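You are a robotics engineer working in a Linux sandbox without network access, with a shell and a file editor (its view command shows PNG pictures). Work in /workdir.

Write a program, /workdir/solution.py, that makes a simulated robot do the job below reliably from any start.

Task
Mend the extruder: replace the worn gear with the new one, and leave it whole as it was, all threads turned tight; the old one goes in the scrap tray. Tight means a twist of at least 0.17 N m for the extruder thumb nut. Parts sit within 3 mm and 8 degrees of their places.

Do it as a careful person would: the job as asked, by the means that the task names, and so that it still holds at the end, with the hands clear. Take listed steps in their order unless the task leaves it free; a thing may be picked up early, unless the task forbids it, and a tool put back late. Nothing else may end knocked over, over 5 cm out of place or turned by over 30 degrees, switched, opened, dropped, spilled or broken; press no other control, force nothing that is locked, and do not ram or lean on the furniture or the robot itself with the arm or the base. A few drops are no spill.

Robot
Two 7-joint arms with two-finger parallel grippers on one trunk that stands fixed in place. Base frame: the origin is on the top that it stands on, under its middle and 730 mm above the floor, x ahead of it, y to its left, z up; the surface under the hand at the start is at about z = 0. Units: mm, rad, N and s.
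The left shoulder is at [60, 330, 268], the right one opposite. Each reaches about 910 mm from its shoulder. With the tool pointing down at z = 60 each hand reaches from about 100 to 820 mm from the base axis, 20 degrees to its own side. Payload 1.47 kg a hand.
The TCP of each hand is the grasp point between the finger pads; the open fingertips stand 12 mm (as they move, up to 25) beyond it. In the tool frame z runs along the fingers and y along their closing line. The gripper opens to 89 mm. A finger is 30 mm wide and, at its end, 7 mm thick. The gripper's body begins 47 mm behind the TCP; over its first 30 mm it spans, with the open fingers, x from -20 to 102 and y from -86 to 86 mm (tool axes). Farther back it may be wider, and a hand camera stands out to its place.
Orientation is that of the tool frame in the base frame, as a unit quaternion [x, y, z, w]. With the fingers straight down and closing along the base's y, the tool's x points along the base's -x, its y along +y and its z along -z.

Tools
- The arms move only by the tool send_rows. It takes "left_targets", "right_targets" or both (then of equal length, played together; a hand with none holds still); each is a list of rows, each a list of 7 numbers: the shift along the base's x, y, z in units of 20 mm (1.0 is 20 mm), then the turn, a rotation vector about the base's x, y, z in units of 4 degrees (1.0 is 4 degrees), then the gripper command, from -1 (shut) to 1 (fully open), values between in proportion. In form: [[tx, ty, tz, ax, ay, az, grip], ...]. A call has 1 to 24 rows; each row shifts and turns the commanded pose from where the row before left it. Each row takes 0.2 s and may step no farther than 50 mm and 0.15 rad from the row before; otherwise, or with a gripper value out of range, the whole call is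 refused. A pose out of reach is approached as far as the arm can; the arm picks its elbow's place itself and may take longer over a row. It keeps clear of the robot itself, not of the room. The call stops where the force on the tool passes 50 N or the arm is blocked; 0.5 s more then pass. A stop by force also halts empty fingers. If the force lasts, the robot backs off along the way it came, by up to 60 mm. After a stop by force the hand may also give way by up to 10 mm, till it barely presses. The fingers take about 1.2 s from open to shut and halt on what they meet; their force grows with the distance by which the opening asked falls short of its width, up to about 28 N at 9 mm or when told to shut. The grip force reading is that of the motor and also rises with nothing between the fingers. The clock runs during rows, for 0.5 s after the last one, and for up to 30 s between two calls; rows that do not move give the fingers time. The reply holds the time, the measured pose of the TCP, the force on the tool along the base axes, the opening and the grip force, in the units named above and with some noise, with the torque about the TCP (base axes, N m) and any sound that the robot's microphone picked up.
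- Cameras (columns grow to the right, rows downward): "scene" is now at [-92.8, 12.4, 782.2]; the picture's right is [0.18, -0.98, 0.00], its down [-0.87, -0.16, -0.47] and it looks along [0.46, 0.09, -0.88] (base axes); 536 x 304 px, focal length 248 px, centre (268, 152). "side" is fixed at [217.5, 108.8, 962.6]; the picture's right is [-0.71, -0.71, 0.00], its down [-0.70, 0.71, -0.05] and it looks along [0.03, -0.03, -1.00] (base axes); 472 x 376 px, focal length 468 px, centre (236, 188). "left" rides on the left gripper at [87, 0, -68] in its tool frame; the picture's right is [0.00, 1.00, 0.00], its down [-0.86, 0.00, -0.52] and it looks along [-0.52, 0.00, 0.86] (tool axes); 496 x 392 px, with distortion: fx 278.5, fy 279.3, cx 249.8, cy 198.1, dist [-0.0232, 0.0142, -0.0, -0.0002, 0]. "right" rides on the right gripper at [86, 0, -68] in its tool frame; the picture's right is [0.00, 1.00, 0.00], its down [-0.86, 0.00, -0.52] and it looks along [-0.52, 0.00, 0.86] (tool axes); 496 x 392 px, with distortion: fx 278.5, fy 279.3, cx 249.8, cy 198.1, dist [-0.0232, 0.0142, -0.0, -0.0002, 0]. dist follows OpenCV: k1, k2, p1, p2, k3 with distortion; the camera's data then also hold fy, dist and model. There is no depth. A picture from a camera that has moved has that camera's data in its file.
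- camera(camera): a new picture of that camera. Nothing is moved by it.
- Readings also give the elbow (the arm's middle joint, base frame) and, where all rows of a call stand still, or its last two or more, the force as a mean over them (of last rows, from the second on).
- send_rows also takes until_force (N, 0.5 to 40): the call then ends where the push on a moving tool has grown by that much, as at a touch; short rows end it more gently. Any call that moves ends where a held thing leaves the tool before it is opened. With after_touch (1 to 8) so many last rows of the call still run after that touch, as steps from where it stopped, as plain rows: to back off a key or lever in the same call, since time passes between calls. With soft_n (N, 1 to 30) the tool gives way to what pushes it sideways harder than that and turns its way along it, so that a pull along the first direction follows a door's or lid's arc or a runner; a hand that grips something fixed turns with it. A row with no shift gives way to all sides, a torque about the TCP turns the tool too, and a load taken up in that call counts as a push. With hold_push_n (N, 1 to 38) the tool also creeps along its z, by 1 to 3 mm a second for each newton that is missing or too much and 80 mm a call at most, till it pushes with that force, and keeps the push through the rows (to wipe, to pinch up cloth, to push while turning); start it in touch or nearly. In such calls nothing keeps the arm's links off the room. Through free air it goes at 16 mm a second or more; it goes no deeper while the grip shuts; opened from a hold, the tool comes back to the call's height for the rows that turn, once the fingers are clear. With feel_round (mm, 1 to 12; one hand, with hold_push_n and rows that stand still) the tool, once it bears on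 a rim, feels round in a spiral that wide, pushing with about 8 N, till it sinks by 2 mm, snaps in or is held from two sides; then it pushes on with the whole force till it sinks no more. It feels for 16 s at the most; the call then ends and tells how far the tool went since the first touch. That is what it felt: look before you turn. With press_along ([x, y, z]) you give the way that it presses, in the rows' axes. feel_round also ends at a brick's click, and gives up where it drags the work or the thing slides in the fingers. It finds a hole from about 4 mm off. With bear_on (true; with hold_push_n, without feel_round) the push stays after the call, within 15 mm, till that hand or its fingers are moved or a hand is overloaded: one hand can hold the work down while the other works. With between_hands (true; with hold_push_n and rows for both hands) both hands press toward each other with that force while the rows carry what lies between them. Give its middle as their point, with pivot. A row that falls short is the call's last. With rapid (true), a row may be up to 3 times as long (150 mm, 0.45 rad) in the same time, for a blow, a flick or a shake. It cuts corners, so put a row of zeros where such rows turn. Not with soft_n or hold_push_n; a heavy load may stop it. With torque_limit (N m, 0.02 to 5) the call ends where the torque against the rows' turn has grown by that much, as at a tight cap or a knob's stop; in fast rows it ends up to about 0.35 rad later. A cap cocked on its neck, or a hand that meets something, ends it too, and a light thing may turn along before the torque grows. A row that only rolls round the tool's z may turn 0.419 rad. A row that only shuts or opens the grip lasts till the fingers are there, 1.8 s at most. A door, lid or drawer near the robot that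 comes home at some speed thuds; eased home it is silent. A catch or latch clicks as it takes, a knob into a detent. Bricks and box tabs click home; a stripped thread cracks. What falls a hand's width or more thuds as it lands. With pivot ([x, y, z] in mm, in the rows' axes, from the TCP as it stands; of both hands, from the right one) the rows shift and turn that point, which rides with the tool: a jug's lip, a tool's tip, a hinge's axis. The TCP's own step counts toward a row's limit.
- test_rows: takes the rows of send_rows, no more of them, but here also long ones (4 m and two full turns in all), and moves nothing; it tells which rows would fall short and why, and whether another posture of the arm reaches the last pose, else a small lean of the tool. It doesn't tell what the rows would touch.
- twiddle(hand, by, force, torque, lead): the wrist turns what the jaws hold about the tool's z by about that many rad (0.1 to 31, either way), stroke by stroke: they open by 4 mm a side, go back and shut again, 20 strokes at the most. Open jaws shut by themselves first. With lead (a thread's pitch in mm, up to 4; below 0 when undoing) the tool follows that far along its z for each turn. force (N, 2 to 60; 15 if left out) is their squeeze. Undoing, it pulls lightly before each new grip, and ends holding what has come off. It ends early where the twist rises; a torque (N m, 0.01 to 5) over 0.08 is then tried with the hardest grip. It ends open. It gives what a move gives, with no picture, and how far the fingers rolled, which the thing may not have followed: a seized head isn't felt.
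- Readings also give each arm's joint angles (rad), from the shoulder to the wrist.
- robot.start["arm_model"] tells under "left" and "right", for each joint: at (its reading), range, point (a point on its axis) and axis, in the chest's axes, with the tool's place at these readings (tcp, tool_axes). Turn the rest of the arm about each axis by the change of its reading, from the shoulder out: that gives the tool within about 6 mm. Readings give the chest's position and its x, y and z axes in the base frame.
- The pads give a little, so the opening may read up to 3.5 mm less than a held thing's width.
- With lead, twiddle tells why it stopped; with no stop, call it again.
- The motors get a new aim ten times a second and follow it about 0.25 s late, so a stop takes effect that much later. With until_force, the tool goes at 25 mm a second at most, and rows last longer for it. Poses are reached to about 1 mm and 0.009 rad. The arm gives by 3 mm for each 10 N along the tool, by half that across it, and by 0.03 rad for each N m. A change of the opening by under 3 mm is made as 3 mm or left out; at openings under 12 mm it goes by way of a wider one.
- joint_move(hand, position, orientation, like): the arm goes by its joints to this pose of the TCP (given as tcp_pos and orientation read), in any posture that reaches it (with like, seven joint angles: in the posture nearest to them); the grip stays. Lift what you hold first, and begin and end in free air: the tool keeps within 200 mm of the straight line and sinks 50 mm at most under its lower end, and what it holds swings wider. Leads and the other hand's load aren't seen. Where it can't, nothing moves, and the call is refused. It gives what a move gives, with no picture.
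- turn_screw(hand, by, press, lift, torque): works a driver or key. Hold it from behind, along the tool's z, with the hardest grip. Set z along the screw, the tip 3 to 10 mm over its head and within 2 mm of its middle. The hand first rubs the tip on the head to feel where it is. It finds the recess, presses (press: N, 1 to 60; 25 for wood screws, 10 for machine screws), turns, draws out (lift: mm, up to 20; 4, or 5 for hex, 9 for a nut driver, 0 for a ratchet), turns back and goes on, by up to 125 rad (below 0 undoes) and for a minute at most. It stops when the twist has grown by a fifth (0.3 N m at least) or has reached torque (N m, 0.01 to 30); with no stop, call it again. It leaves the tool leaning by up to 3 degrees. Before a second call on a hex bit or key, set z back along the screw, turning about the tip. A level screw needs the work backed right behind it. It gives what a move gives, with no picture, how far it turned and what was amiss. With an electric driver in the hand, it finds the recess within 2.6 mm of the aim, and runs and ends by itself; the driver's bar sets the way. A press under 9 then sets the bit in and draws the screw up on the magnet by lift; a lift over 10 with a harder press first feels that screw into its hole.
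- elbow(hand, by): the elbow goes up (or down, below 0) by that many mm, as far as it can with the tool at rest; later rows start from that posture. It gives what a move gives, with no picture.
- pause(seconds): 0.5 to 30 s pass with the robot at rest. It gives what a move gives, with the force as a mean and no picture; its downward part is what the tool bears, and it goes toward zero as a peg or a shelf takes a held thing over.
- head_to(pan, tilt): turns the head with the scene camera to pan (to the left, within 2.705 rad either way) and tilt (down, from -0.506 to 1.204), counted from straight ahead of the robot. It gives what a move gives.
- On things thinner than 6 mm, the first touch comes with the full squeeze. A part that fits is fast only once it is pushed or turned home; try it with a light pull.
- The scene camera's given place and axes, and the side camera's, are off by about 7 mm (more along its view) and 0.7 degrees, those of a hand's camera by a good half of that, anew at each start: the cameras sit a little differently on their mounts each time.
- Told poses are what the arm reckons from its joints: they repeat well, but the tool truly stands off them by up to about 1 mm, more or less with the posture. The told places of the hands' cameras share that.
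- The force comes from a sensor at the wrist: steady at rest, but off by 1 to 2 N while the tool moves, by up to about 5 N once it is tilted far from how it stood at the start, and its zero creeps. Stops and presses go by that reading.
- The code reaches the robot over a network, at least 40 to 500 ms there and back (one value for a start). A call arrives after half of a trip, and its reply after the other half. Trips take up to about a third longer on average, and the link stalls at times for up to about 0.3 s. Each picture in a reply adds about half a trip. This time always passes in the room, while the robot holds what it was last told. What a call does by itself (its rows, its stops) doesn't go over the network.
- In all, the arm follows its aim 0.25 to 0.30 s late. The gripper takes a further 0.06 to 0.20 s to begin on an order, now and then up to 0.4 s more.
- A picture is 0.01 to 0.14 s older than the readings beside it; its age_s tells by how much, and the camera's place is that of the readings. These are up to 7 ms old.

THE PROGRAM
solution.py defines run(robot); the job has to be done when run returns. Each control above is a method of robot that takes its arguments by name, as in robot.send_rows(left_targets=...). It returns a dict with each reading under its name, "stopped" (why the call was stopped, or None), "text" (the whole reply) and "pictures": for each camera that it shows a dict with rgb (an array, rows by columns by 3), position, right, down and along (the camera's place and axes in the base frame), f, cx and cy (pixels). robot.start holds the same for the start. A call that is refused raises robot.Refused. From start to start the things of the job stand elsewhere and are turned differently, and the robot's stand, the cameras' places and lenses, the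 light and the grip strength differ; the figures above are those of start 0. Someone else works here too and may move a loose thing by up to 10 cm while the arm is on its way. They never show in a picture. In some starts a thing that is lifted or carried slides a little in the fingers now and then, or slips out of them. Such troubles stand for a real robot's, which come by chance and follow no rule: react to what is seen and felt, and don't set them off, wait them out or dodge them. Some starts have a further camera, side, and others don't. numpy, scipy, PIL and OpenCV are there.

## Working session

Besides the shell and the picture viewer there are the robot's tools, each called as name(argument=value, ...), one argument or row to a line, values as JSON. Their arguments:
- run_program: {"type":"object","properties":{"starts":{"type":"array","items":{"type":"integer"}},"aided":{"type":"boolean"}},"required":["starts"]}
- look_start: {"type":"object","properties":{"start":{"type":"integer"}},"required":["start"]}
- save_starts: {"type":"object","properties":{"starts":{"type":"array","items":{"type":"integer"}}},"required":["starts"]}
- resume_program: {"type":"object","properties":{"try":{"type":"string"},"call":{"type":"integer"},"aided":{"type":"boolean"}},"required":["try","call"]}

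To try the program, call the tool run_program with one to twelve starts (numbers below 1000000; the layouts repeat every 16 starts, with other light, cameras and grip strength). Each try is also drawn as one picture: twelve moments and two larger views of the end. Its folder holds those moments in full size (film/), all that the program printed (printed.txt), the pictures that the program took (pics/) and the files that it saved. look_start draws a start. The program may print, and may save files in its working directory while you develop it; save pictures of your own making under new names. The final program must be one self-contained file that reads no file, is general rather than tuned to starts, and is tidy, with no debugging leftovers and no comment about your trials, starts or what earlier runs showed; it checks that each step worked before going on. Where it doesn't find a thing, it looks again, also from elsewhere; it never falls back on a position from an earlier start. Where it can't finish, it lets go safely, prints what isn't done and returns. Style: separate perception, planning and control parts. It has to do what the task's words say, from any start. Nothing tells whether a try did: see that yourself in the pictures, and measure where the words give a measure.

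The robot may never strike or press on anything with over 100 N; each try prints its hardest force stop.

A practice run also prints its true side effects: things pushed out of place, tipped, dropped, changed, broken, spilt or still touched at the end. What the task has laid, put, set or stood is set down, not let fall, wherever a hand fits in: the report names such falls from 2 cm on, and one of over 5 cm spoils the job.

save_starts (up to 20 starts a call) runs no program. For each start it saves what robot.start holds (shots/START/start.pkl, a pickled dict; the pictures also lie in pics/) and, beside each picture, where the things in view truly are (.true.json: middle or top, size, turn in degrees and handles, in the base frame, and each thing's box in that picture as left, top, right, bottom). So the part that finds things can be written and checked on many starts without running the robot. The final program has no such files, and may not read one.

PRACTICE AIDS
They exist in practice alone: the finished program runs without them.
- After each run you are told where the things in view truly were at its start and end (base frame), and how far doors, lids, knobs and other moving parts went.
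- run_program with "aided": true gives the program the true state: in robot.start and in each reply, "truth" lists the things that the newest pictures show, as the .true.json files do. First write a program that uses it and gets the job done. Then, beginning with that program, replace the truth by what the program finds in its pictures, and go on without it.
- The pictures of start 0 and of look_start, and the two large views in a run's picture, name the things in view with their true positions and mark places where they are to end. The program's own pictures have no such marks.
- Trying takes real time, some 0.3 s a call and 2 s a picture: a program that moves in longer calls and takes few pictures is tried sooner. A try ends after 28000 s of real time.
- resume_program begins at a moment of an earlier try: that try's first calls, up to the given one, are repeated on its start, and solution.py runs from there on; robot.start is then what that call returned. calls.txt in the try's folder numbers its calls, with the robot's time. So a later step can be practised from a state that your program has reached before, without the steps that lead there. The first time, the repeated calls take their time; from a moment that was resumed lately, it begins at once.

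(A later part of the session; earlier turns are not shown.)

run_program(
  starts=[128,129,130,131,132,133,134,135,139,140,142,143],
)

```text
start 128: the program ran to its end; ended at 701 s after 500 calls; force stops 0; side effects: none; picture: runs/027_start128/film.png
truly, at the start (base frame, mm): extruder motor middle [279.0, 127.0, 50.0], turned -90.0 degrees; new gear middle [335.0, -52.0, 19.0], turned 71.0 degrees; extruder cover middle [279.0, 127.0, 84.0], turned -90.0 degrees; extruder thumb nut middle [279.0, 163.0, 94.0], turned -90.0 degrees; extruder thumb nut middle [279.0, 91.0, 94.0], turned -90.0 degrees; shaft spinner middle [279.0, 127.0, 98.0], turned -90.0 degrees; scrap top [402.0, -144.0, 13.0], turned -68.0 degrees; fixings kit board middle [298.0, 378.0, 10.0], turned -90.0 degrees; extruder leaflet middle [579.0, 127.0, 133.0], turned -90.0 degrees; scrap tray middle [402.0, -144.0, 20.0], turned -68.0 degrees; spares kit board middle [318.0, -123.0, 9.0], turned -90.0 degrees; teal t-shirt middle [317.0, -378.0, 42.0], its own corners (two of the hem, then the upper outer ends) [[222.0, -388.0, 2.0], [338.0, -365.0, 1.0], [222.0, -452.0, 10.0], [240.0, -314.0, 3.0]], the middle of its top edge [401.0, -430.0, 10.0], 11% lying open
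truly, at the end (base frame, mm): extruder motor middle [279.0, 127.0, 50.0], turned -90.0 degrees; new gear middle [279.0, 127.0, 68.0], turned 114.0 degrees; extruder cover middle [279.0, 127.0, 84.0], turned -90.0 degrees; extruder thumb nut middle [279.0, 163.0, 94.0], turned 101.0 degrees; extruder thumb nut middle [279.0, 91.0, 94.0], turned 7.0 degrees; shaft spinner middle [279.0, 127.0, 98.0], turned -93.0 degrees; worn gear middle [401.0, -144.0, 23.0], turned -162.0 degrees; scrap top [402.0, -144.0, 13.0], turned -68.0 degrees; scrap tray middle [402.0, -144.0, 20.0], turned -68.0 degrees; spares kit board middle [318.0, -123.0, 9.0], turned -90.0 degrees; orange cloth middle [299.0, 609.0, 13.0], its own corners [[205.0, 715.0, 1.0], [213.0, 515.0, 1.0], [399.0, 520.0, 1.0], [372.0, 700.0, 8.0]], 40% lying open; teal t-shirt middle [317.0, -378.0, 42.0], its own corners (two of the hem, then the upper outer ends) [[222.0, -388.0, 2.0], [338.0, -365.0, 1.0], [222.0, -452.0, 10.0], [240.0, -314.0, 3.0]], the middle of its top edge [401.0, -430.0, 10.0], 11% lying open; extruder leaflet middle [579.0, 127.0, 133.0], turned -90.0 degrees; fixings kit board middle [298.0, 378.0, 10.0], turned -90.0 degrees
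Done: find the extruder, the tray and the new gear.
Done: have the new gear standing ready.
Done: take off the spinner.
Done: take off the thumb nut 1.
Done: take off the thumb nut 2.
Done: take off the cover.
Done: put the worn gear in the scrap tray.
Done: fit the new gear.
Done: fit the cover.
The thumb nut 1 is tight at 0.28 N m.
Done: fit the thumb nut 1.
The thumb nut 2 is tight at 0.24 N m.
Done: fit the thumb nut 2.
Setback: the spinner was not where it had been.
Done: fit the spinner.
Done: see that the worn gear is still in the tray.
The extruder is mended.

start 129: the program ran to its end; ended at 679 s after 520 calls; force stops 0; side effects: none; picture: runs/027_start129/film.png
truly, at the start (base frame, mm): extruder motor middle [279.0, 127.0, 50.0], turned -90.0 degrees; new gear middle [401.0, -57.0, 19.0], turned 178.0 degrees; extruder cover middle [279.0, 127.0, 84.0], turned -90.0 degrees; extruder thumb nut middle [279.0, 163.0, 94.0], turned -90.0 degrees; extruder thumb nut middle [279.0, 91.0, 94.0], turned -90.0 degrees; shaft spinner middle [279.0, 127.0, 98.0], turned -90.0 degrees; scrap top [310.0, -119.0, 13.0], turned -26.0 degrees; scrap tray middle [310.0, -119.0, 20.0], turned -26.0 degrees; fixings kit board middle [298.0, 378.0, 10.0], turned -90.0 degrees; spares kit board middle [318.0, -123.0, 9.0], turned -90.0 degrees; extruder leaflet middle [579.0, 127.0, 133.0], turned -90.0 degrees; teal t-shirt middle [317.0, -378.0, 42.0], its own corners (two of the hem, then the upper outer ends) [[222.0, -388.0, 2.0], [338.0, -365.0, 1.0], [222.0, -452.0, 10.0], [240.0, -314.0, 3.0]], the middle of its top edge [401.0, -430.0, 10.0], 11% lying open
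truly, at the end (base frame, mm): extruder motor middle [279.0, 127.0, 50.0], turned -90.0 degrees; new gear middle [279.0, 127.0, 68.0], turned -156.0 degrees; extruder cover middle [279.0, 126.0, 84.0], turned -90.0 degrees; extruder thumb nut middle [279.0, 163.0, 94.0], turned -37.0 degrees; extruder thumb nut middle [279.0, 91.0, 94.0], turned 22.0 degrees; shaft spinner middle [279.0, 127.0, 98.0], turned -90.0 degrees; worn gear middle [309.0, -121.0, 23.0], turned -110.0 degrees; scrap top [310.0, -119.0, 13.0], turned -26.0 degrees; scrap tray middle [310.0, -119.0, 20.0], turned -26.0 degrees; spares kit board middle [318.0, -123.0, 9.0], turned -90.0 degrees; orange cloth middle [299.0, 609.0, 13.0], its own corners [[205.0, 715.0, 1.0], [213.0, 515.0, 1.0], [399.0, 520.0, 1.0], [372.0, 700.0, 8.0]], 40% lying open; teal t-shirt middle [317.0, -378.0, 42.0], its own corners (two of the hem, then the upper outer ends) [[222.0, -388.0, 2.0], [338.0, -365.0, 1.0], [222.0, -452.0, 10.0], [240.0, -314.0, 3.0]], the middle of its top edge [401.0, -430.0, 10.0], 11% lying open; fixings kit board middle [298.0, 378.0, 10.0], turned -90.0 degrees; extruder leaflet middle [579.0, 127.0, 133.0], turned -90.0 degrees
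Done: find the extruder, the tray and the new gear.
Done: have the new gear standing ready.
Done: take off the spinner.
Done: take off the thumb nut 1.
Done: take off the thumb nut 2.
Done: take off the cover.
Done: put the worn gear in the scrap tray.
Done: fit the new gear.
Done: fit the cover.
The thumb nut 1 is tight at 0.28 N m.
Done: fit the thumb nut 1.
The thumb nut 2 is tight at 0.26 N m.
Done: fit the thumb nut 2.
Done: fit the spinner.
Done: see that the worn gear is still in the tray.
The extruder is mended.

start 130: the program ran to its end; ended at 799 s after 538 calls; force stops 0; side effects: none; picture: runs/027_start130/film.png
truly, at the start (base frame, mm): extruder motor middle [279.0, 127.0, 50.0], turned -90.0 degrees; new gear middle [342.0, 3.0, 8.0], turned -2.0 degrees; extruder cover middle [279.0, 127.0, 84.0], turned -90.0 degrees; extruder thumb nut middle [279.0, 163.0, 94.0], turned -90.0 degrees; extruder thumb nut middle [279.0, 91.0, 94.0], turned -90.0 degrees; shaft spinner middle [279.0, 127.0, 98.0], turned -90.0 degrees; scrap top [307.0, -117.0, 13.0], turned -165.0 degrees; extruder leaflet middle [579.0, 127.0, 133.0], turned -90.0 degrees; fixings kit board middle [298.0, 378.0, 10.0], turned -90.0 degrees; scrap tray middle [307.0, -117.0, 20.0], turned -165.0 degrees; spares kit board middle [318.0, -123.0, 9.0], turned -90.0 degrees; orange cloth middle [299.0, 609.0, 13.0], its own corners [[205.0, 715.0, 1.0], [213.0, 515.0, 1.0], [399.0, 520.0, 1.0], [372.0, 700.0, 8.0]], 40% lying open
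truly, at the end (base frame, mm): extruder motor middle [279.0, 126.0, 50.0], turned -91.0 degrees; new gear middle [279.0, 126.0, 68.0], turned -45.0 degrees; extruder cover middle [280.0, 126.0, 84.0], turned -92.0 degrees; extruder thumb nut middle [280.0, 162.0, 94.0], turned -23.0 degrees; extruder thumb nut middle [279.0, 90.0, 94.0], turned -77.0 degrees; shaft spinner middle [279.0, 126.0, 98.0], turned -91.0 degrees; worn gear middle [309.0, -121.0, 23.0], turned -106.0 degrees; scrap top [307.0, -117.0, 13.0], turned -165.0 degrees; scrap tray middle [307.0, -117.0, 20.0], turned -165.0 degrees; spares kit board middle [318.0, -123.0, 9.0], turned -90.0 degrees; orange cloth middle [299.0, 609.0, 13.0], its own corners [[205.0, 715.0, 1.0], [213.0, 515.0, 1.0], [399.0, 520.0, 1.0], [372.0, 700.0, 8.0]], 40% lying open; teal t-shirt middle [317.0, -378.0, 42.0], its own corners (two of the hem, then the upper outer ends) [[222.0, -388.0, 2.0], [338.0, -365.0, 1.0], [222.0, -452.0, 10.0], [240.0, -314.0, 3.0]], the middle of its top edge [401.0, -430.0, 10.0], 11% lying open; fixings kit board middle [298.0, 378.0, 10.0], turned -90.0 degrees; extruder leaflet middle [579.0, 127.0, 133.0], turned -90.0 degrees
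Done: find the extruder, the tray and the new gear.
Done: have the new gear standing ready.
Done: take off the spinner.
Done: take off the thumb nut 1.
Done: take off the thumb nut 2.
Done: take off the cover.
Setback: the right hand was stopped on its way (stopped in row 6 (right hand): the held thing left the tool; the commanded pose is now the measured one).
Done: put the worn gear in the scrap tray.
Done: fit the new gear.
Done: fit the cover.
The thumb nut 1 is tight at 0.25 N m.
Done: fit the thumb nut 1.
The thumb nut 2 is tight at 0.25 N m.
Done: fit the thumb nut 2.
Done: fit the spinner.
Done: see that the worn gear is still in the tray.
The extruder is mended.

start 131: the program ran to its end; ended at 721 s after 545 calls; force stops 0; side effects: none; picture: runs/027_start131/film.png
truly, at the start (base frame, mm): extruder motor middle [279.0, 142.0, 50.0], turned -85.0 degrees; new gear middle [393.0, -148.0, 19.0], turned -163.0 degrees; extruder cover middle [279.0, 142.0, 84.0], turned -85.0 degrees; extruder thumb nut middle [276.0, 178.0, 94.0], turned -85.0 degrees; extruder thumb nut middle [282.0, 106.0, 94.0], turned -85.0 degrees; shaft spinner middle [279.0, 142.0, 98.0], turned -85.0 degrees; scrap top [302.0, -105.0, 13.0], turned 7.0 degrees; scrap tray middle [302.0, -105.0, 20.0], turned 7.0 degrees; fixings kit board middle [300.0, 377.0, 10.0], turned -59.0 degrees; spares kit board middle [326.0, -119.0, 9.0], turned -94.0 degrees; extruder leaflet middle [578.0, 170.0, 133.0], turned -85.0 degrees; orange cloth middle [299.0, 609.0, 13.0], its own corners [[205.0, 715.0, 1.0], [213.0, 515.0, 1.0], [399.0, 520.0, 1.0], [372.0, 700.0, 8.0]], 40% lying open; teal t-shirt middle [317.0, -378.0, 42.0], its own corners (two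 of the hem, then the upper outer ends) [[222.0, -388.0, 2.0], [338.0, -365.0, 1.0], [222.0, -452.0, 10.0], [240.0, -314.0, 3.0]], the middle of its top edge [401.0, -430.0, 10.0], 11% lying open
truly, at the end (base frame, mm): extruder motor middle [282.0, 138.0, 50.0], turned -84.0 degrees; new gear middle [282.0, 138.0, 68.0], turned 28.0 degrees; extruder cover middle [282.0, 138.0, 84.0], turned -84.0 degrees; extruder thumb nut middle [278.0, 173.0, 94.0], turned -1.0 degrees; extruder thumb nut middle [286.0, 102.0, 94.0], turned -16.0 degrees; shaft spinner middle [282.0, 138.0, 98.0], turned -84.0 degrees; worn gear middle [302.0, -108.0, 23.0], turned -90.0 degrees; scrap top [302.0, -105.0, 13.0], turned 7.0 degrees; scrap tray middle [302.0, -105.0, 20.0], turned 7.0 degrees; spares kit board middle [326.0, -119.0, 9.0], turned -94.0 degrees; orange cloth middle [299.0, 609.0, 13.0], its own corners [[205.0, 715.0, 1.0], [213.0, 515.0, 1.0], [399.0, 520.0, 1.0], [372.0, 700.0, 8.0]], 40% lying open; teal t-shirt middle [317.0, -378.0, 42.0], its own corners (two of the hem, then the upper outer ends) [[222.0, -388.0, 2.0], [338.0, -365.0, 1.0], [222.0, -452.0, 10.0], [240.0, -314.0, 3.0]], the middle of its top edge [401.0, -430.0, 10.0], 11% lying open; fixings kit board middle [300.0, 377.0, 10.0], turned -59.0 degrees; extruder leaflet middle [578.0, 170.0, 133.0], turned -85.0 degrees
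Done: find the extruder, the tray and the new gear.
Done: have the new gear standing ready.
Done: take off the spinner.
Done: take off the thumb nut 1.
Done: take off the thumb nut 2.
Done: take off the cover.
Done: put the worn gear in the scrap tray.
Setback: the new gear was not where it had been.
Done: fit the new gear.
Setback: the cover slid in the fingers.
Done: fit the cover.
The thumb nut 1 is tight at 0.28 N m.
Done: fit the thumb nut 1.
The thumb nut 2 is tight at 0.28 N m.
Done: fit the thumb nut 2.
Done: fit the spinner.
Done: see that the worn gear is still in the tray.
The extruder is mended.

start 132: the program ran to its end; ended at 747 s after 519 calls; force stops 0; side effects: none; picture: runs/027_start132/film.png
truly, at the start (base frame, mm): extruder motor middle [281.0, 137.0, 50.0], turned -89.0 degrees; new gear middle [372.0, -1.0, 10.0], turned 25.0 degrees; extruder cover middle [281.0, 137.0, 84.0], turned -89.0 degrees; extruder thumb nut middle [281.0, 173.0, 94.0], turned -89.0 degrees; extruder thumb nut middle [282.0, 101.0, 94.0], turned -89.0 degrees; shaft spinner middle [281.0, 137.0, 98.0], turned -89.0 degrees; scrap top [264.0, -81.0, 13.0], turned 48.0 degrees; extruder leaflet middle [581.0, 140.0, 133.0], turned -89.0 degrees; fixings kit board middle [298.0, 378.0, 10.0], turned -90.0 degrees; spares kit board middle [318.0, -123.0, 9.0], turned -90.0 degrees; orange cloth middle [299.0, 609.0, 13.0], its own corners [[205.0, 715.0, 1.0], [213.0, 515.0, 1.0], [399.0, 520.0, 1.0], [372.0, 700.0, 8.0]], 40% lying open; scrap tray middle [264.0, -81.0, 20.0], turned 48.0 degrees; red parts tray middle [827.0, 502.0, 143.0], turned -135.0 degrees; hex key middle [820.0, 622.0, 133.0], turned -135.0 degrees
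truly, at the end (base frame, mm): extruder motor middle [281.0, 137.0, 50.0], turned -90.0 degrees; new gear middle [281.0, 136.0, 68.0], turned 51.0 degrees; extruder cover middle [282.0, 137.0, 84.0], turned -90.0 degrees; extruder thumb nut middle [281.0, 173.0, 94.0], turned -10.0 degrees; extruder thumb nut middle [281.0, 101.0, 94.0], turned 10.0 degrees; shaft spinner middle [281.0, 137.0, 98.0], turned -91.0 degrees; worn gear middle [273.0, -70.0, 23.0], turned -120.0 degrees; scrap top [264.0, -81.0, 13.0], turned 48.0 degrees; scrap tray middle [264.0, -81.0, 20.0], turned 48.0 degrees; spares kit board middle [318.0, -123.0, 9.0], turned -90.0 degrees; orange cloth middle [299.0, 609.0, 13.0], its own corners [[205.0, 715.0, 1.0], [213.0, 515.0, 1.0], [399.0, 520.0, 1.0], [372.0, 700.0, 8.0]], 40% lying open; teal t-shirt middle [317.0, -378.0, 42.0], its own corners (two of the hem, then the upper outer ends) [[222.0, -388.0, 2.0], [338.0, -365.0, 1.0], [222.0, -452.0, 10.0], [240.0, -314.0, 3.0]], the middle of its top edge [401.0, -430.0, 10.0], 11% lying open; fixings kit board middle [298.0, 378.0, 10.0], turned -90.0 degrees; extruder leaflet middle [581.0, 140.0, 133.0], turned -89.0 degrees
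Done: find the extruder, the tray and the new gear.
Done: have the new gear standing ready.
Done: take off the spinner.
Done: take off the thumb nut 1.
Done: take off the thumb nut 2.
Done: take off the cover.
Done: put the worn gear in the scrap tray.
Done: fit the new gear.
Done: fit the cover.
The thumb nut 1 is tight at 0.24 N m.
Done: fit the thumb nut 1.
The thumb nut 2 is tight at 0.24 N m.
Done: fit the thumb nut 2.
Done: fit the spinner.
Done: see that the worn gear is still in the tray.
The extruder is mended.

start 133: the program ran to its end; ended at 822 s after 620 calls; force stops 0; side effects: none; picture: runs/027_start133/film.png
truly, at the start (base frame, mm): extruder motor middle [279.0, 127.0, 50.0], turned -90.0 degrees; new gear middle [228.0, 11.0, 8.0], turned -166.0 degrees; extruder cover middle [279.0, 127.0, 84.0], turned -90.0 degrees; extruder thumb nut middle [279.0, 163.0, 94.0], turned -90.0 degrees; extruder thumb nut middle [279.0, 91.0, 94.0], turned -90.0 degrees; shaft spinner middle [279.0, 127.0, 98.0], turned -90.0 degrees; scrap top [396.0, -113.0, 13.0], turned -38.0 degrees; extruder leaflet middle [579.0, 127.0, 133.0], turned -90.0 degrees; scrap tray middle [396.0, -113.0, 20.0], turned -38.0 degrees; spares kit board middle [318.0, -123.0, 9.0], turned -90.0 degrees; orange cloth middle [299.0, 609.0, 13.0], its own corners [[205.0, 715.0, 1.0], [213.0, 515.0, 1.0], [399.0, 520.0, 1.0], [372.0, 700.0, 8.0]], 40% lying open; teal t-shirt middle [317.0, -378.0, 42.0], its own corners (two of the hem, then the upper outer ends) [[222.0, -388.0, 2.0], [338.0, -365.0, 1.0], [222.0, -452.0, 10.0], [240.0, -314.0, 3.0]], the middle of its top edge [401.0, -430.0, 10.0], 11% lying open
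truly, at the end (base frame, mm): extruder motor middle [278.0, 124.0, 50.0], turned -90.0 degrees; new gear middle [279.0, 124.0, 68.0], turned -159.0 degrees; extruder cover middle [278.0, 123.0, 84.0], turned -90.0 degrees; extruder thumb nut middle [279.0, 160.0, 94.0], turned 22.0 degrees; extruder thumb nut middle [278.0, 88.0, 94.0], turned 98.0 degrees; shaft spinner middle [278.0, 124.0, 98.0], turned -90.0 degrees; worn gear middle [395.0, -114.0, 23.0], turned -120.0 degrees; scrap top [396.0, -113.0, 13.0], turned -38.0 degrees; scrap tray middle [396.0, -113.0, 20.0], turned -38.0 degrees; spares kit board middle [318.0, -123.0, 9.0], turned -90.0 degrees; orange cloth middle [299.0, 609.0, 13.0], its own corners [[205.0, 715.0, 1.0], [213.0, 515.0, 1.0], [399.0, 520.0, 1.0], [372.0, 700.0, 8.0]], 40% lying open; extruder leaflet middle [579.0, 127.0, 133.0], turned -90.0 degrees; teal t-shirt middle [317.0, -378.0, 42.0], its own corners (two of the hem, then the upper outer ends) [[222.0, -388.0, 2.0], [338.0, -365.0, 1.0], [222.0, -452.0, 10.0], [240.0, -314.0, 3.0]], the middle of its top edge [401.0, -430.0, 10.0], 11% lying open; fixings kit board middle [288.0, 362.0, 10.0], turned -62.0 degrees
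Done: find the extruder, the tray and the new gear.
Done: have the new gear standing ready.
Done: take off the spinner.
Done: take off the thumb nut 1.
Done: take off the thumb nut 2.
Done: take off the cover.
Done: put the worn gear in the scrap tray.
Done: fit the new gear.
Setback: the right hand was stopped on its way (stopped in row 7 (right hand): the held thing left the tool; the commanded pose is now the measured one).
Setback: the cover was not where it had been.
Done: fit the cover.
The thumb nut 1 is tight at 0.26 N m.
Done: fit the thumb nut 1.
The thumb nut 2 is tight at 0.27 N m.
Done: fit the thumb nut 2.
Done: fit the spinner.
Done: see that the worn gear is still in the tray.
The extruder is mended.

start 134: the program ran to its end; ended at 632 s after 469 calls; force stops 0; side effects: none; picture: runs/027_start134/film.png
truly, at the start (base frame, mm): extruder motor middle [151.0, 51.0, 50.0], turned -73.0 degrees; new gear middle [244.0, -21.0, 19.0], turned 26.0 degrees; extruder cover middle [151.0, 51.0, 84.0], turned -73.0 degrees; extruder thumb nut middle [140.0, 85.0, 94.0], turned -73.0 degrees; extruder thumb nut middle [161.0, 16.0, 94.0], turned -73.0 degrees; shaft spinner middle [151.0, 51.0, 98.0], turned -73.0 degrees; scrap top [313.0, -82.0, 13.0], turned -48.0 degrees; extruder leaflet middle [607.0, 123.0, 133.0], turned -108.0 degrees; fixings kit board middle [315.0, 355.0, 10.0], turned -91.0 degrees; scrap tray middle [313.0, -82.0, 20.0], turned -48.0 degrees; spares kit board middle [318.0, -123.0, 9.0], turned -90.0 degrees; teal t-shirt middle [317.0, -378.0, 42.0], its own corners (two of the hem, then the upper outer ends) [[222.0, -388.0, 2.0], [338.0, -365.0, 1.0], [222.0, -452.0, 10.0], [240.0, -314.0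, 3.0]], the middle of its top edge [401.0, -430.0, 10.0], 11% lying open
truly, at the end (base frame, mm): extruder motor middle [152.0, 48.0, 50.0], turned -73.0 degrees; new gear middle [152.0, 48.0, 68.0], turned 29.0 degrees; extruder cover middle [151.0, 49.0, 84.0], turned -73.0 degrees; extruder thumb nut middle [141.0, 82.0, 94.0], turned 71.0 degrees; extruder thumb nut middle [163.0, 14.0, 94.0], turned 42.0 degrees; shaft spinner middle [152.0, 48.0, 98.0], turned -72.0 degrees; worn gear middle [311.0, -85.0, 23.0], turned -120.0 degrees; scrap top [313.0, -82.0, 13.0], turned -48.0 degrees; scrap tray middle [313.0, -82.0, 20.0], turned -48.0 degrees; spares kit board middle [318.0, -123.0, 9.0], turned -90.0 degrees; orange cloth middle [299.0, 609.0, 13.0], its own corners [[205.0, 715.0, 1.0], [213.0, 515.0, 1.0], [399.0, 520.0, 1.0], [372.0, 700.0, 8.0]], 40% lying open; teal t-shirt middle [317.0, -378.0, 42.0], its own corners (two of the hem, then the upper outer ends) [[222.0, -388.0, 2.0], [338.0, -365.0, 1.0], [222.0, -452.0, 10.0], [240.0, -314.0, 3.0]], the middle of its top edge [401.0, -430.0, 10.0], 11% lying open; extruder leaflet middle [607.0, 123.0, 133.0], turned -108.0 degrees; fixings kit board middle [315.0, 355.0, 10.0], turned -91.0 degrees
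Done: find the extruder, the tray and the new gear.
Done: have the new gear standing ready.
Done: take off the spinner.
Done: take off the thumb nut 1.
Done: take off the thumb nut 2.
Done: take off the cover.
Done: put the worn gear in the scrap tray.
Done: fit the new gear.
Done: fit the cover.
The thumb nut 1 is tight at 0.26 N m.
Done: fit the thumb nut 1.
The thumb nut 2 is tight at 0.25 N m.
Done: fit the thumb nut 2.
Done: fit the spinner.
Done: see that the worn gear is still in the tray.
The extruder is mended.

start 135: the program ran to its end; ended at 961 s after 548 calls; force stops 0; side effects: none; picture: runs/027_start135/film.png
truly, at the start (base frame, mm): extruder motor middle [279.0, 127.0, 50.0], turned -90.0 degrees; new gear middle [253.0, 4.0, 8.0], turned -175.0 degrees; extruder cover middle [279.0, 127.0, 84.0], turned -90.0 degrees; extruder thumb nut middle [279.0, 163.0, 94.0], turned -90.0 degrees; extruder thumb nut middle [279.0, 91.0, 94.0], turned -90.0 degrees; shaft spinner middle [279.0, 127.0, 98.0], turned -90.0 degrees; scrap top [384.0, -104.0, 13.0], turned 116.0 degrees; extruder leaflet middle [579.0, 127.0, 133.0], turned -90.0 degrees; scrap tray middle [384.0, -104.0, 20.0], turned 116.0 degrees; fixings kit board middle [298.0, 378.0, 10.0], turned -90.0 degrees; spares kit board middle [318.0, -123.0, 9.0], turned -90.0 degrees; orange cloth middle [299.0, 609.0, 13.0], its own corners [[205.0, 715.0, 1.0], [213.0, 515.0, 1.0], [399.0, 520.0, 1.0], [372.0, 700.0, 8.0]], 40% lying open; red parts tray middle [827.0, 502.0, 143.0], turned -135.0 degrees; hex key middle [820.0, 622.0, 133.0], turned -135.0 degrees
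truly, at the end (base frame, mm): extruder motor middle [280.0, 124.0, 50.0], turned -91.0 degrees; new gear middle [280.0, 124.0, 68.0], turned -154.0 degrees; extruder cover middle [281.0, 124.0, 84.0], turned -91.0 degrees; extruder thumb nut middle [281.0, 160.0, 94.0], turned -20.0 degrees; extruder thumb nut middle [279.0, 88.0, 94.0], turned -174.0 degrees; shaft spinner middle [280.0, 124.0, 98.0], turned -90.0 degrees; worn gear middle [372.0, -110.0, 23.0], turned -150.0 degrees; scrap top [384.0, -104.0, 13.0], turned 116.0 degrees; scrap tray middle [384.0, -104.0, 20.0], turned 116.0 degrees; spares kit board middle [318.0, -123.0, 9.0], turned -90.0 degrees; orange cloth middle [299.0, 609.0, 13.0], its own corners [[205.0, 715.0, 1.0], [213.0, 515.0, 1.0], [399.0, 520.0, 1.0], [372.0, 700.0, 8.0]], 40% lying open; extruder leaflet middle [579.0, 127.0, 133.0], turned -90.0 degrees; teal t-shirt middle [317.0, -378.0, 42.0], its own corners (two of the hem, then the upper outer ends) [[222.0, -388.0, 2.0], [338.0, -365.0, 1.0], [222.0, -452.0, 10.0], [240.0, -314.0, 3.0]], the middle of its top edge [401.0, -430.0, 10.0], 11% lying open; fixings kit board middle [298.0, 378.0, 10.0], turned -90.0 degrees
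Done: find the extruder, the tray and the new gear.
Done: have the new gear standing ready.
Done: take off the spinner.
Done: take off the thumb nut 1.
Done: take off the thumb nut 2.
Done: take off the cover.
Done: put the worn gear in the scrap tray.
Done: fit the new gear.
Done: fit the cover.
The thumb nut 1 is tight at 0.24 N m.
Done: fit the thumb nut 1.
The thumb nut 2 is tight at 0.24 N m.
Done: fit the thumb nut 2.
Done: fit the spinner.
Done: see that the worn gear is still in the tray.
The extruder is mended.

start 139: the program ran to its end; ended at 770 s after 603 calls; force stops 0; side effects: none; picture: runs/027_start139/film.png
truly, at the start (base frame, mm): extruder motor middle [172.0, 90.0, 50.0], turned -38.0 degrees; new gear middle [431.0, -110.0, 10.0], turned -52.0 degrees; extruder cover middle [172.0, 90.0, 84.0], turned -38.0 degrees; extruder thumb nut middle [143.0, 112.0, 94.0], turned -38.0 degrees; extruder thumb nut middle [200.0, 68.0, 94.0], turned -38.0 degrees; shaft spinner middle [172.0, 90.0, 98.0], turned -38.0 degrees; scrap top [265.0, -74.0, 13.0], turned 159.0 degrees; fixings kit board middle [312.0, 333.0, 10.0], turned -98.0 degrees; extruder leaflet middle [607.0, 110.0, 133.0], turned -93.0 degrees; spares kit board middle [318.0, -123.0, 9.0], turned -90.0 degrees; scrap tray middle [265.0, -74.0, 20.0], turned 159.0 degrees; orange cloth middle [299.0, 609.0, 13.0], its own corners [[205.0, 715.0, 1.0], [213.0, 515.0, 1.0], [399.0, 520.0, 1.0], [372.0, 700.0, 8.0]], 40% lying open; red parts tray middle [827.0, 502.0, 143.0], turned -135.0 degrees
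truly, at the end (base frame, mm): extruder motor middle [171.0, 88.0, 50.0], turned -37.0 degrees; new gear middle [171.0, 88.0, 68.0], turned -45.0 degrees; extruder cover middle [171.0, 88.0, 84.0], turned -37.0 degrees; extruder thumb nut middle [142.0, 110.0, 94.0], turned 72.0 degrees; extruder thumb nut middle [200.0, 66.0, 94.0], turned 72.0 degrees; shaft spinner middle [171.0, 88.0, 98.0], turned -37.0 degrees; worn gear middle [284.0, -81.0, 23.0], turned -26.0 degrees; scrap top [265.0, -74.0, 13.0], turned 159.0 degrees; scrap tray middle [265.0, -74.0, 20.0], turned 159.0 degrees; spares kit board middle [318.0, -123.0, 9.0], turned -90.0 degrees; orange cloth middle [299.0, 609.0, 13.0], its own corners [[205.0, 715.0, 1.0], [213.0, 515.0, 1.0], [399.0, 520.0, 1.0], [372.0, 700.0, 8.0]], 40% lying open; teal t-shirt middle [317.0, -378.0, 42.0], its own corners (two of the hem, then the upper outer ends) [[222.0, -388.0, 2.0], [338.0, -365.0, 1.0], [222.0, -452.0, 10.0], [240.0, -314.0, 3.0]], the middle of its top edge [401.0, -430.0, 10.0], 11% lying open; extruder leaflet middle [607.0, 110.0, 133.0], turned -93.0 degrees; fixings kit board middle [312.0, 333.0, 10.0], turned -98.0 degrees
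Done: find the extruder, the tray and the new gear.
Done: have the new gear standing ready.
Done: take off the spinner.
Done: take off the thumb nut 1.
Done: take off the thumb nut 2.
Done: take off the cover.
Done: put the worn gear in the scrap tray.
Done: fit the new gear.
Done: fit the cover.
The thumb nut 1 is tight at 0.31 N m.
Done: fit the thumb nut 1.
The thumb nut 2 is tight at 0.24 N m.
Done: fit the thumb nut 2.
Done: fit the spinner.
Done: see that the worn gear is still in the tray.
The extruder is mended.

start 140: the program ran to its end; ended at 972 s after 742 calls; force stops 0; side effects: none; picture: runs/027_start140/film.png
truly, at the start (base frame, mm): extruder motor middle [279.0, 127.0, 50.0], turned -90.0 degrees; new gear middle [203.0, 1.0, 10.0], turned 116.0 degrees; extruder cover middle [279.0, 127.0, 84.0], turned -90.0 degrees; extruder thumb nut middle [279.0, 163.0, 94.0], turned -90.0 degrees; extruder thumb nut middle [279.0, 91.0, 94.0], turned -90.0 degrees; shaft spinner middle [279.0, 127.0, 98.0], turned -90.0 degrees; scrap top [421.0, -125.0, 11.0], turned 101.0 degrees; scrap tray middle [422.0, -125.0, 17.0], turned 101.0 degrees; spares kit board middle [318.0, -123.0, 9.0], turned -90.0 degrees; extruder leaflet middle [579.0, 127.0, 133.0], turned -90.0 degrees; fixings kit board middle [298.0, 378.0, 10.0], turned -90.0 degrees; teal t-shirt middle [317.0, -378.0, 42.0], its own corners (two of the hem, then the upper outer ends) [[222.0, -388.0, 2.0], [338.0, -365.0, 1.0], [222.0, -452.0, 10.0], [240.0, -314.0, 3.0]], the middle of its top edge [401.0, -430.0, 10.0], 11% lying open; red parts tray middle [827.0, 502.0, 143.0], turned -135.0 degrees; orange cloth middle [299.0, 609.0, 13.0], its own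 corners [[205.0, 715.0, 1.0], [213.0, 515.0, 1.0], [399.0, 520.0, 1.0], [372.0, 700.0, 8.0]], 40% lying open; hex key middle [820.0, 622.0, 133.0], turned -135.0 degrees
truly, at the end (base frame, mm): extruder motor middle [278.0, 126.0, 50.0], turned -90.0 degrees; new gear middle [278.0, 126.0, 68.0], turned -123.0 degrees; extruder cover middle [278.0, 127.0, 84.0], turned -91.0 degrees; extruder thumb nut middle [278.0, 162.0, 94.0], turned 175.0 degrees; extruder thumb nut middle [278.0, 90.0, 94.0], turned -126.0 degrees; shaft spinner middle [278.0, 126.0, 98.0], turned -89.0 degrees; worn gear middle [433.0, -145.0, 17.0], turned 173.0 degrees; scrap top [431.0, -129.0, 9.0], turned 92.0 degrees; scrap tray middle [432.0, -129.0, 16.0], turned 92.0 degrees; spares kit board middle [318.0, -123.0, 9.0], turned -90.0 degrees; orange cloth middle [299.0, 609.0, 13.0], its own corners [[205.0, 715.0, 1.0], [213.0, 515.0, 1.0], [399.0, 520.0, 1.0], [372.0, 700.0, 8.0]], 40% lying open; extruder leaflet middle [579.0, 127.0, 133.0], turned -90.0 degrees; teal t-shirt middle [317.0, -378.0, 42.0], its own corners (two of the hem, then the upper outer ends) [[222.0, -388.0, 2.0], [338.0, -365.0, 1.0], [222.0, -452.0, 10.0], [240.0, -314.0, 3.0]], the middle of its top edge [401.0, -430.0, 10.0], 11% lying open; fixings kit board middle [298.0, 378.0, 10.0], turned -90.0 degrees
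Done: find the extruder, the tray and the new gear.
Done: have the new gear standing ready.
Done: take off the spinner.
Done: take off the thumb nut 1.
Done: take off the thumb nut 2.
Done: take off the cover.
Setback: the right hand was stopped on its way (stopped in row 6 (right hand): the held thing left the tool; the commanded pose is now the measured one).
Setback: the worn gear was not where it had been.
Setback: the worn gear was not where it had been.
Setback: the worn gear was not where it had been.
Setback: the worn gear was not where it had been.
Setback: the worn gear was not where it had been.
Setback: the right hand was stopped on its way (stopped in row 7 (right hand): the held thing left the tool; the commanded pose is now the measured one).
Done: put the worn gear in the scrap tray.
Done: fit the new gear.
Done: fit the cover.
Setback: the thumb nut 1 was not where it had been.
The thumb nut 1 is tight at 0.29 N m.
Done: fit the thumb nut 1.
The thumb nut 2 is tight at 0.24 N m.
Done: fit the thumb nut 2.
Done: fit the spinner.
Done: see that the worn gear is still in the tray.
The extruder is mended.

start 142: the program ran to its end; ended at 979 s after 786 calls; force stops 0; side effects: none; picture: runs/027_start142/film.png
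truly, at the start (base frame, mm): extruder motor middle [188.0, 143.0, 50.0], turned -139.0 degrees; new gear middle [200.0, -38.0, 10.0], turned -44.0 degrees; extruder cover middle [188.0, 143.0, 84.0], turned -139.0 degrees; extruder thumb nut middle [215.0, 167.0, 94.0], turned -139.0 degrees; extruder thumb nut middle [161.0, 120.0, 94.0], turned -139.0 degrees; shaft spinner middle [188.0, 143.0, 98.0], turned -139.0 degrees; scrap top [342.0, -109.0, 13.0], turned 57.0 degrees; extruder leaflet middle [598.0, 145.0, 133.0], turned -74.0 degrees; scrap tray middle [342.0, -109.0, 20.0], turned 57.0 degrees; spares kit board middle [318.0, -123.0, 9.0], turned -90.0 degrees; orange cloth middle [299.0, 609.0, 13.0], its own corners [[205.0, 715.0, 1.0], [213.0, 515.0, 1.0], [399.0, 520.0, 1.0], [372.0, 700.0, 8.0]], 40% lying open; fixings kit board middle [298.0, 378.0, 10.0], turned -90.0 degrees
truly, at the end (base frame, mm): extruder motor middle [188.0, 142.0, 50.0], turned -138.0 degrees; new gear middle [188.0, 143.0, 68.0], turned -2.0 degrees; extruder cover middle [188.0, 143.0, 84.0], turned -138.0 degrees; extruder thumb nut middle [215.0, 166.0, 94.0], turned -25.0 degrees; extruder thumb nut middle [161.0, 119.0, 94.0], turned -26.0 degrees; shaft spinner middle [188.0, 142.0, 98.0], turned -131.0 degrees; worn gear middle [339.0, -107.0, 23.0], turned 150.0 degrees; scrap top [342.0, -109.0, 13.0], turned 57.0 degrees; scrap tray middle [342.0, -109.0, 20.0], turned 57.0 degrees; spares kit board middle [318.0, -123.0, 9.0], turned -90.0 degrees; orange cloth middle [299.0, 609.0, 13.0], its own corners [[205.0, 715.0, 1.0], [213.0, 515.0, 1.0], [399.0, 520.0, 1.0], [372.0, 700.0, 8.0]], 40% lying open; teal t-shirt middle [317.0, -378.0, 42.0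], its own corners (two of the hem, then the upper outer ends) [[222.0, -388.0, 2.0], [338.0, -365.0, 1.0], [222.0, -452.0, 10.0], [240.0, -314.0, 3.0]], the middle of its top edge [401.0, -430.0, 10.0], 11% lying open; fixings kit board middle [298.0, 378.0, 10.0], turned -90.0 degrees; extruder leaflet middle [598.0, 145.0, 133.0], turned -74.0 degrees
Done: find the extruder, the tray and the new gear.
Done: have the new gear standing ready.
Done: take off the spinner.
Done: take off the thumb nut 1.
Done: take off the thumb nut 2.
Done: take off the cover.
Done: put the worn gear in the scrap tray.
Done: fit the new gear.
Done: fit the cover.
Setback: the thumb nut 1 was not where it had been.
The thumb nut 1 is tight at 0.28 N m.
Done: fit the thumb nut 1.
The thumb nut 2 is tight at 0.27 N m.
Done: fit the thumb nut 2.
Done: fit the spinner.
Done: see that the worn gear is still in the tray.
The extruder is mended.

start 143: the program ran to its end; ended at 642 s after 484 calls; force stops 0; side effects: none; picture: runs/027_start143/film.png
truly, at the start (base frame, mm): extruder motor middle [157.0, 77.0, 50.0], turned -47.0 degrees; new gear middle [401.0, -71.0, 19.0], turned 75.0 degrees; extruder cover middle [157.0, 77.0, 84.0], turned -47.0 degrees; extruder thumb nut middle [133.0, 103.0, 94.0], turned -47.0 degrees; extruder thumb nut middle [182.0, 50.0, 94.0], turned -47.0 degrees; shaft spinner middle [157.0, 77.0, 98.0], turned -47.0 degrees; scrap top [337.0, -142.0, 13.0], turned 38.0 degrees; scrap tray middle [337.0, -142.0, 20.0], turned 38.0 degrees; spares kit board middle [318.0, -123.0, 9.0], turned -90.0 degrees; fixings kit board middle [286.0, 262.0, 10.0], turned -92.0 degrees; extruder leaflet middle [625.0, 88.0, 133.0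], turned -90.0 degrees; teal t-shirt middle [317.0, -378.0, 42.0], its own corners (two of the hem, then the upper outer ends) [[222.0, -388.0, 2.0], [338.0, -365.0, 1.0], [222.0, -452.0, 10.0], [240.0, -314.0, 3.0]], the middle of its top edge [401.0, -430.0, 10.0], 11% lying open
truly, at the end (base frame, mm): extruder motor middle [157.0, 75.0, 50.0], turned -48.0 degrees; new gear middle [157.0, 75.0, 68.0], turned 89.0 degrees; extruder cover middle [157.0, 75.0, 84.0], turned -48.0 degrees; extruder thumb nut middle [133.0, 102.0, 94.0], turned 36.0 degrees; extruder thumb nut middle [181.0, 48.0, 94.0], turned 80.0 degrees; shaft spinner middle [157.0, 75.0, 98.0], turned -52.0 degrees; worn gear middle [340.0, -146.0, 23.0], turned -59.0 degrees; scrap top [337.0, -142.0, 13.0], turned 38.0 degrees; scrap tray middle [337.0, -142.0, 20.0], turned 38.0 degrees; spares kit board middle [318.0, -123.0, 9.0], turned -90.0 degrees; orange cloth middle [299.0, 609.0, 13.0], its own corners [[205.0, 715.0, 1.0], [213.0, 515.0, 1.0], [399.0, 520.0, 1.0], [372.0, 700.0, 8.0]], 40% lying open; teal t-shirt middle [317.0, -378.0, 42.0], its own corners (two of the hem, then the upper outer ends) [[222.0, -388.0, 2.0], [338.0, -365.0, 1.0], [222.0, -452.0, 10.0], [240.0, -314.0, 3.0]], the middle of its top edge [401.0, -430.0, 10.0], 11% lying open; extruder leaflet middle [625.0, 88.0, 133.0], turned -90.0 degrees
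Done: find the extruder, the tray and the new gear.
Done: have the new gear standing ready.
Done: take off the spinner.
Done: take off the thumb nut 1.
Done: take off the thumb nut 2.
Done: take off the cover.
Done: put the worn gear in the scrap tray.
Done: fit the new gear.
Done: fit the cover.
The thumb nut 1 is tight at 0.29 N m.
Done: fit the thumb nut 1.
The thumb nut 2 is tight at 0.26 N m.
Done: fit the thumb nut 2.
Setback: the spinner was not where it had been.
Done: fit the spinner.
Done: see that the worn gear is still in the tray.
The extruder is mended.
```

```bash
cd /workdir; cmp solution.py dev/solution_027.py && echo same; head -3 runs/027_start140/calls.txt | cut -c1-200; wc -l runs/027_start140/calls.txt; ls runs/027_start140/pics | wc -l; ls runs/027_start140/pics | grep png | tr '\n' ' ' | cut -c1-1800; cat dev/mont.py | head -20
```

```text
same
1 0.9 s send_rows
2 1.0 s test_rows
3 4.1 s send_rows
742 runs/027_start140/calls.txt
316
000_left.png 000_right.png 000_scene.png 000_side.png 007_right.png 010_right.png 014_right.png 017_right.png 020_right.png 024_right.png 027_right.png 031_right.png 035_right.png 036_right.png 040_right.png 044_right.png 045_scene.png 048_right.png 054_right.png 059_right.png 061_right.png 100_right.png 105_right.png 111_right.png 116_right.png 118_right.png 173_right.png 177_right.png 183_right.png 187_right.png 189_right.png 248_right.png 253_right.png 258_right.png 262_right.png 264_right.png 273_right.png 277_right.png 283_right.png 287_right.png 289_right.png 297_right.png 305_right.png 306_right.png 309_right.png 312_right.png 316_right.png 319_right.png 322_right.png 326_right.png 329_right.png 331_right.png 334_right.png 337_right.png 340_right.png 345_right.png 348_right.png 349_right.png 352_right.png 355_right.png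 359_right.png 362_right.png 365_right.png 370_right.png 373_right.png 374_right.png 377_right.png 380_right.png 384_right.png 387_right.png 390_right.png 395_right.png 398_right.png 399_right.png 402_right.png 405_right.png 409_right.png 412_right.png 415_right.png 419_right.png 423_right.png 426_right.png 427_right.png 430_right.png 433_right.png 437_right.png 440_right.png 444_right.png 447_right.png 451_right.png 454_right.png 455_right.png 458_right.png 461_right.png 465_right.png 471_right.png 474_right.png 477_right.png 481_right.png 483_right.png 488_right.png 496_right.png 497_right.png 500_right.png 503_right.png 507_right.png 510_right.png 513_right.png 516_right.png 519_right.png 522_right.png 527_right.png 529_right.png 534_right.png 538_right.png 541_right.png 543_right.png 551_right.png 552_right.png 555_right.png 558_right.png 562_right.png 564_right.png 569_right.png 573_right.png 575_right.png 582_right.png 586_right.png 588_right.
import sys,cv2,numpy as np
# usage: mont.py out cols scale rot files...
out,cols,sc,rot=sys.argv[1],int(sys.argv[2]),float(sys.argv[3]),int(sys.argv[4])
ims=[]
for f in sys.argv[5:]:
    im=cv2.imread(f)
    if rot: im=cv2.rotate(im,cv2.ROTATE_180)
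    im=cv2.resize(im,None,fx=sc,fy=sc,interpolation=cv2.INTER_CUBIC)
    cv2.putText(im,f.split('/')[-1][:-4],(4,16),0,0.5,(0,0,255),1)
    ims.append(im)
h=max(i.shape[0] for i in ims);w=max(i.shape[1] for i in ims)
ims=[cv2.copyMakeBorder(i,0,h-i.shape[0],0,w-i.shape[1],0) for i in ims]
while len(ims)%cols: ims.append(np.zeros_like(ims[0]))
cv2.imwrite(out,np.vstack([np.hstack(ims[i:i+cols]) for i in range(0,len(ims),cols)]))
```

View /workdir/runs/027_start140/film.png

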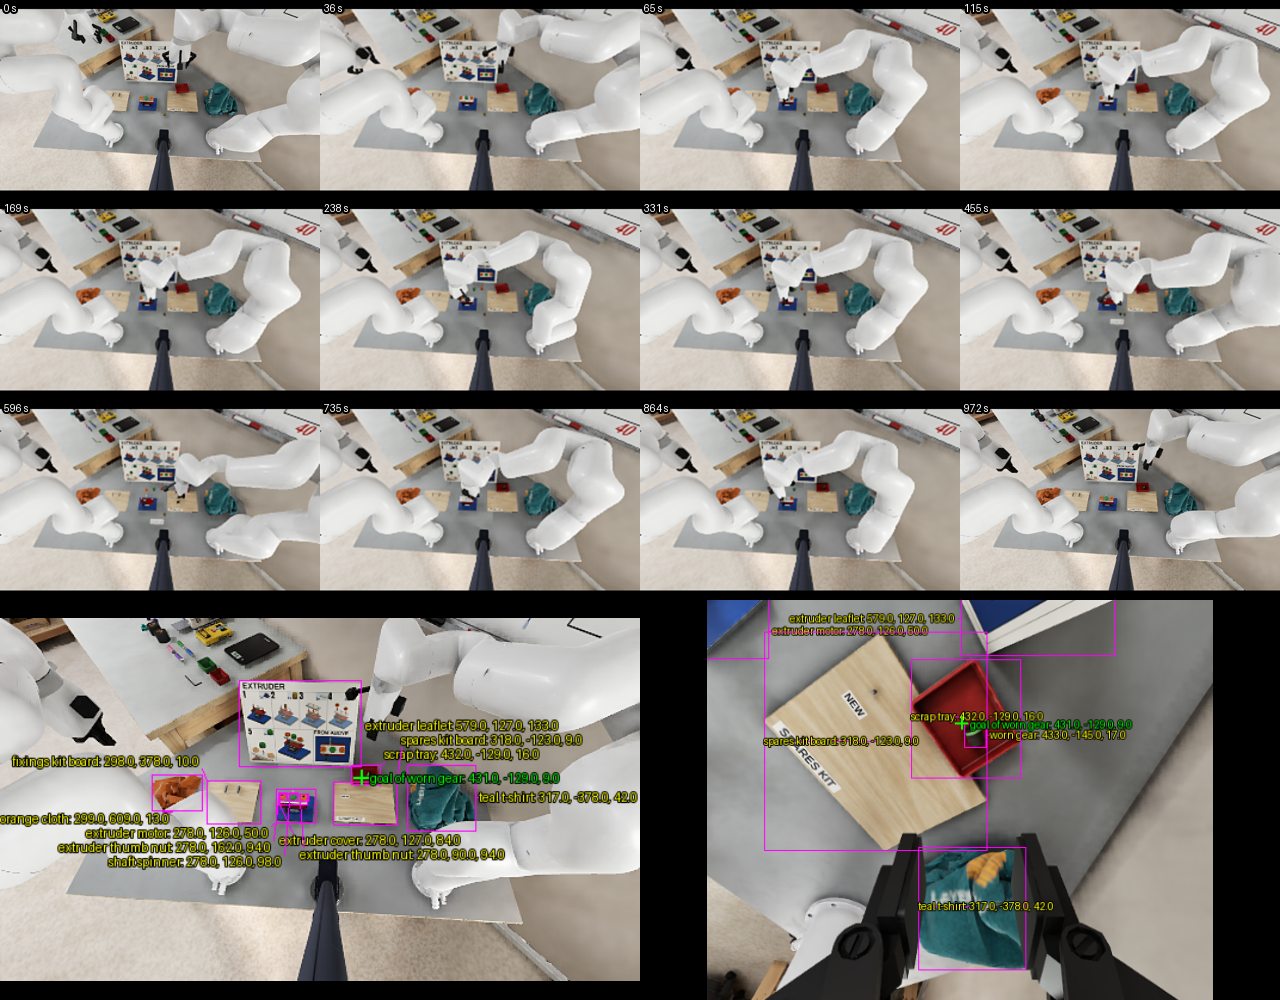

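```bash
cd /workdir && P=runs/027_start140/pics; python3 dev/mont.py m.png 5 0.55 0 $(for n in 297 305 319 322 326 331 334 337 340 345 365 370 395 423 451 461 465 471 474 477 481 483 488 496 497; do echo $P/${n}_right.png; done); sed -n '484,500p' runs/027_start140/calls.txt | tr '\n' ';'
```

```text
484 603.0 s send_rows;485 604.5 s send_rows;486 604.6 s camera;487 607.5 s send_rows;488 607.8 s test_rows;489 609.6 s send_rows;490 609.8 s camera;491 611.2 s test_rows;492 614.5 s send_rows;493 614.7 s camera;494 616.5 s send_rows;495 616.6 s camera;496 618.2 s send_rows;497 621.3 s send_rows;498 622.6 s send_rows;499 624.0 s send_rows;500 624.4 s test_rows;
```

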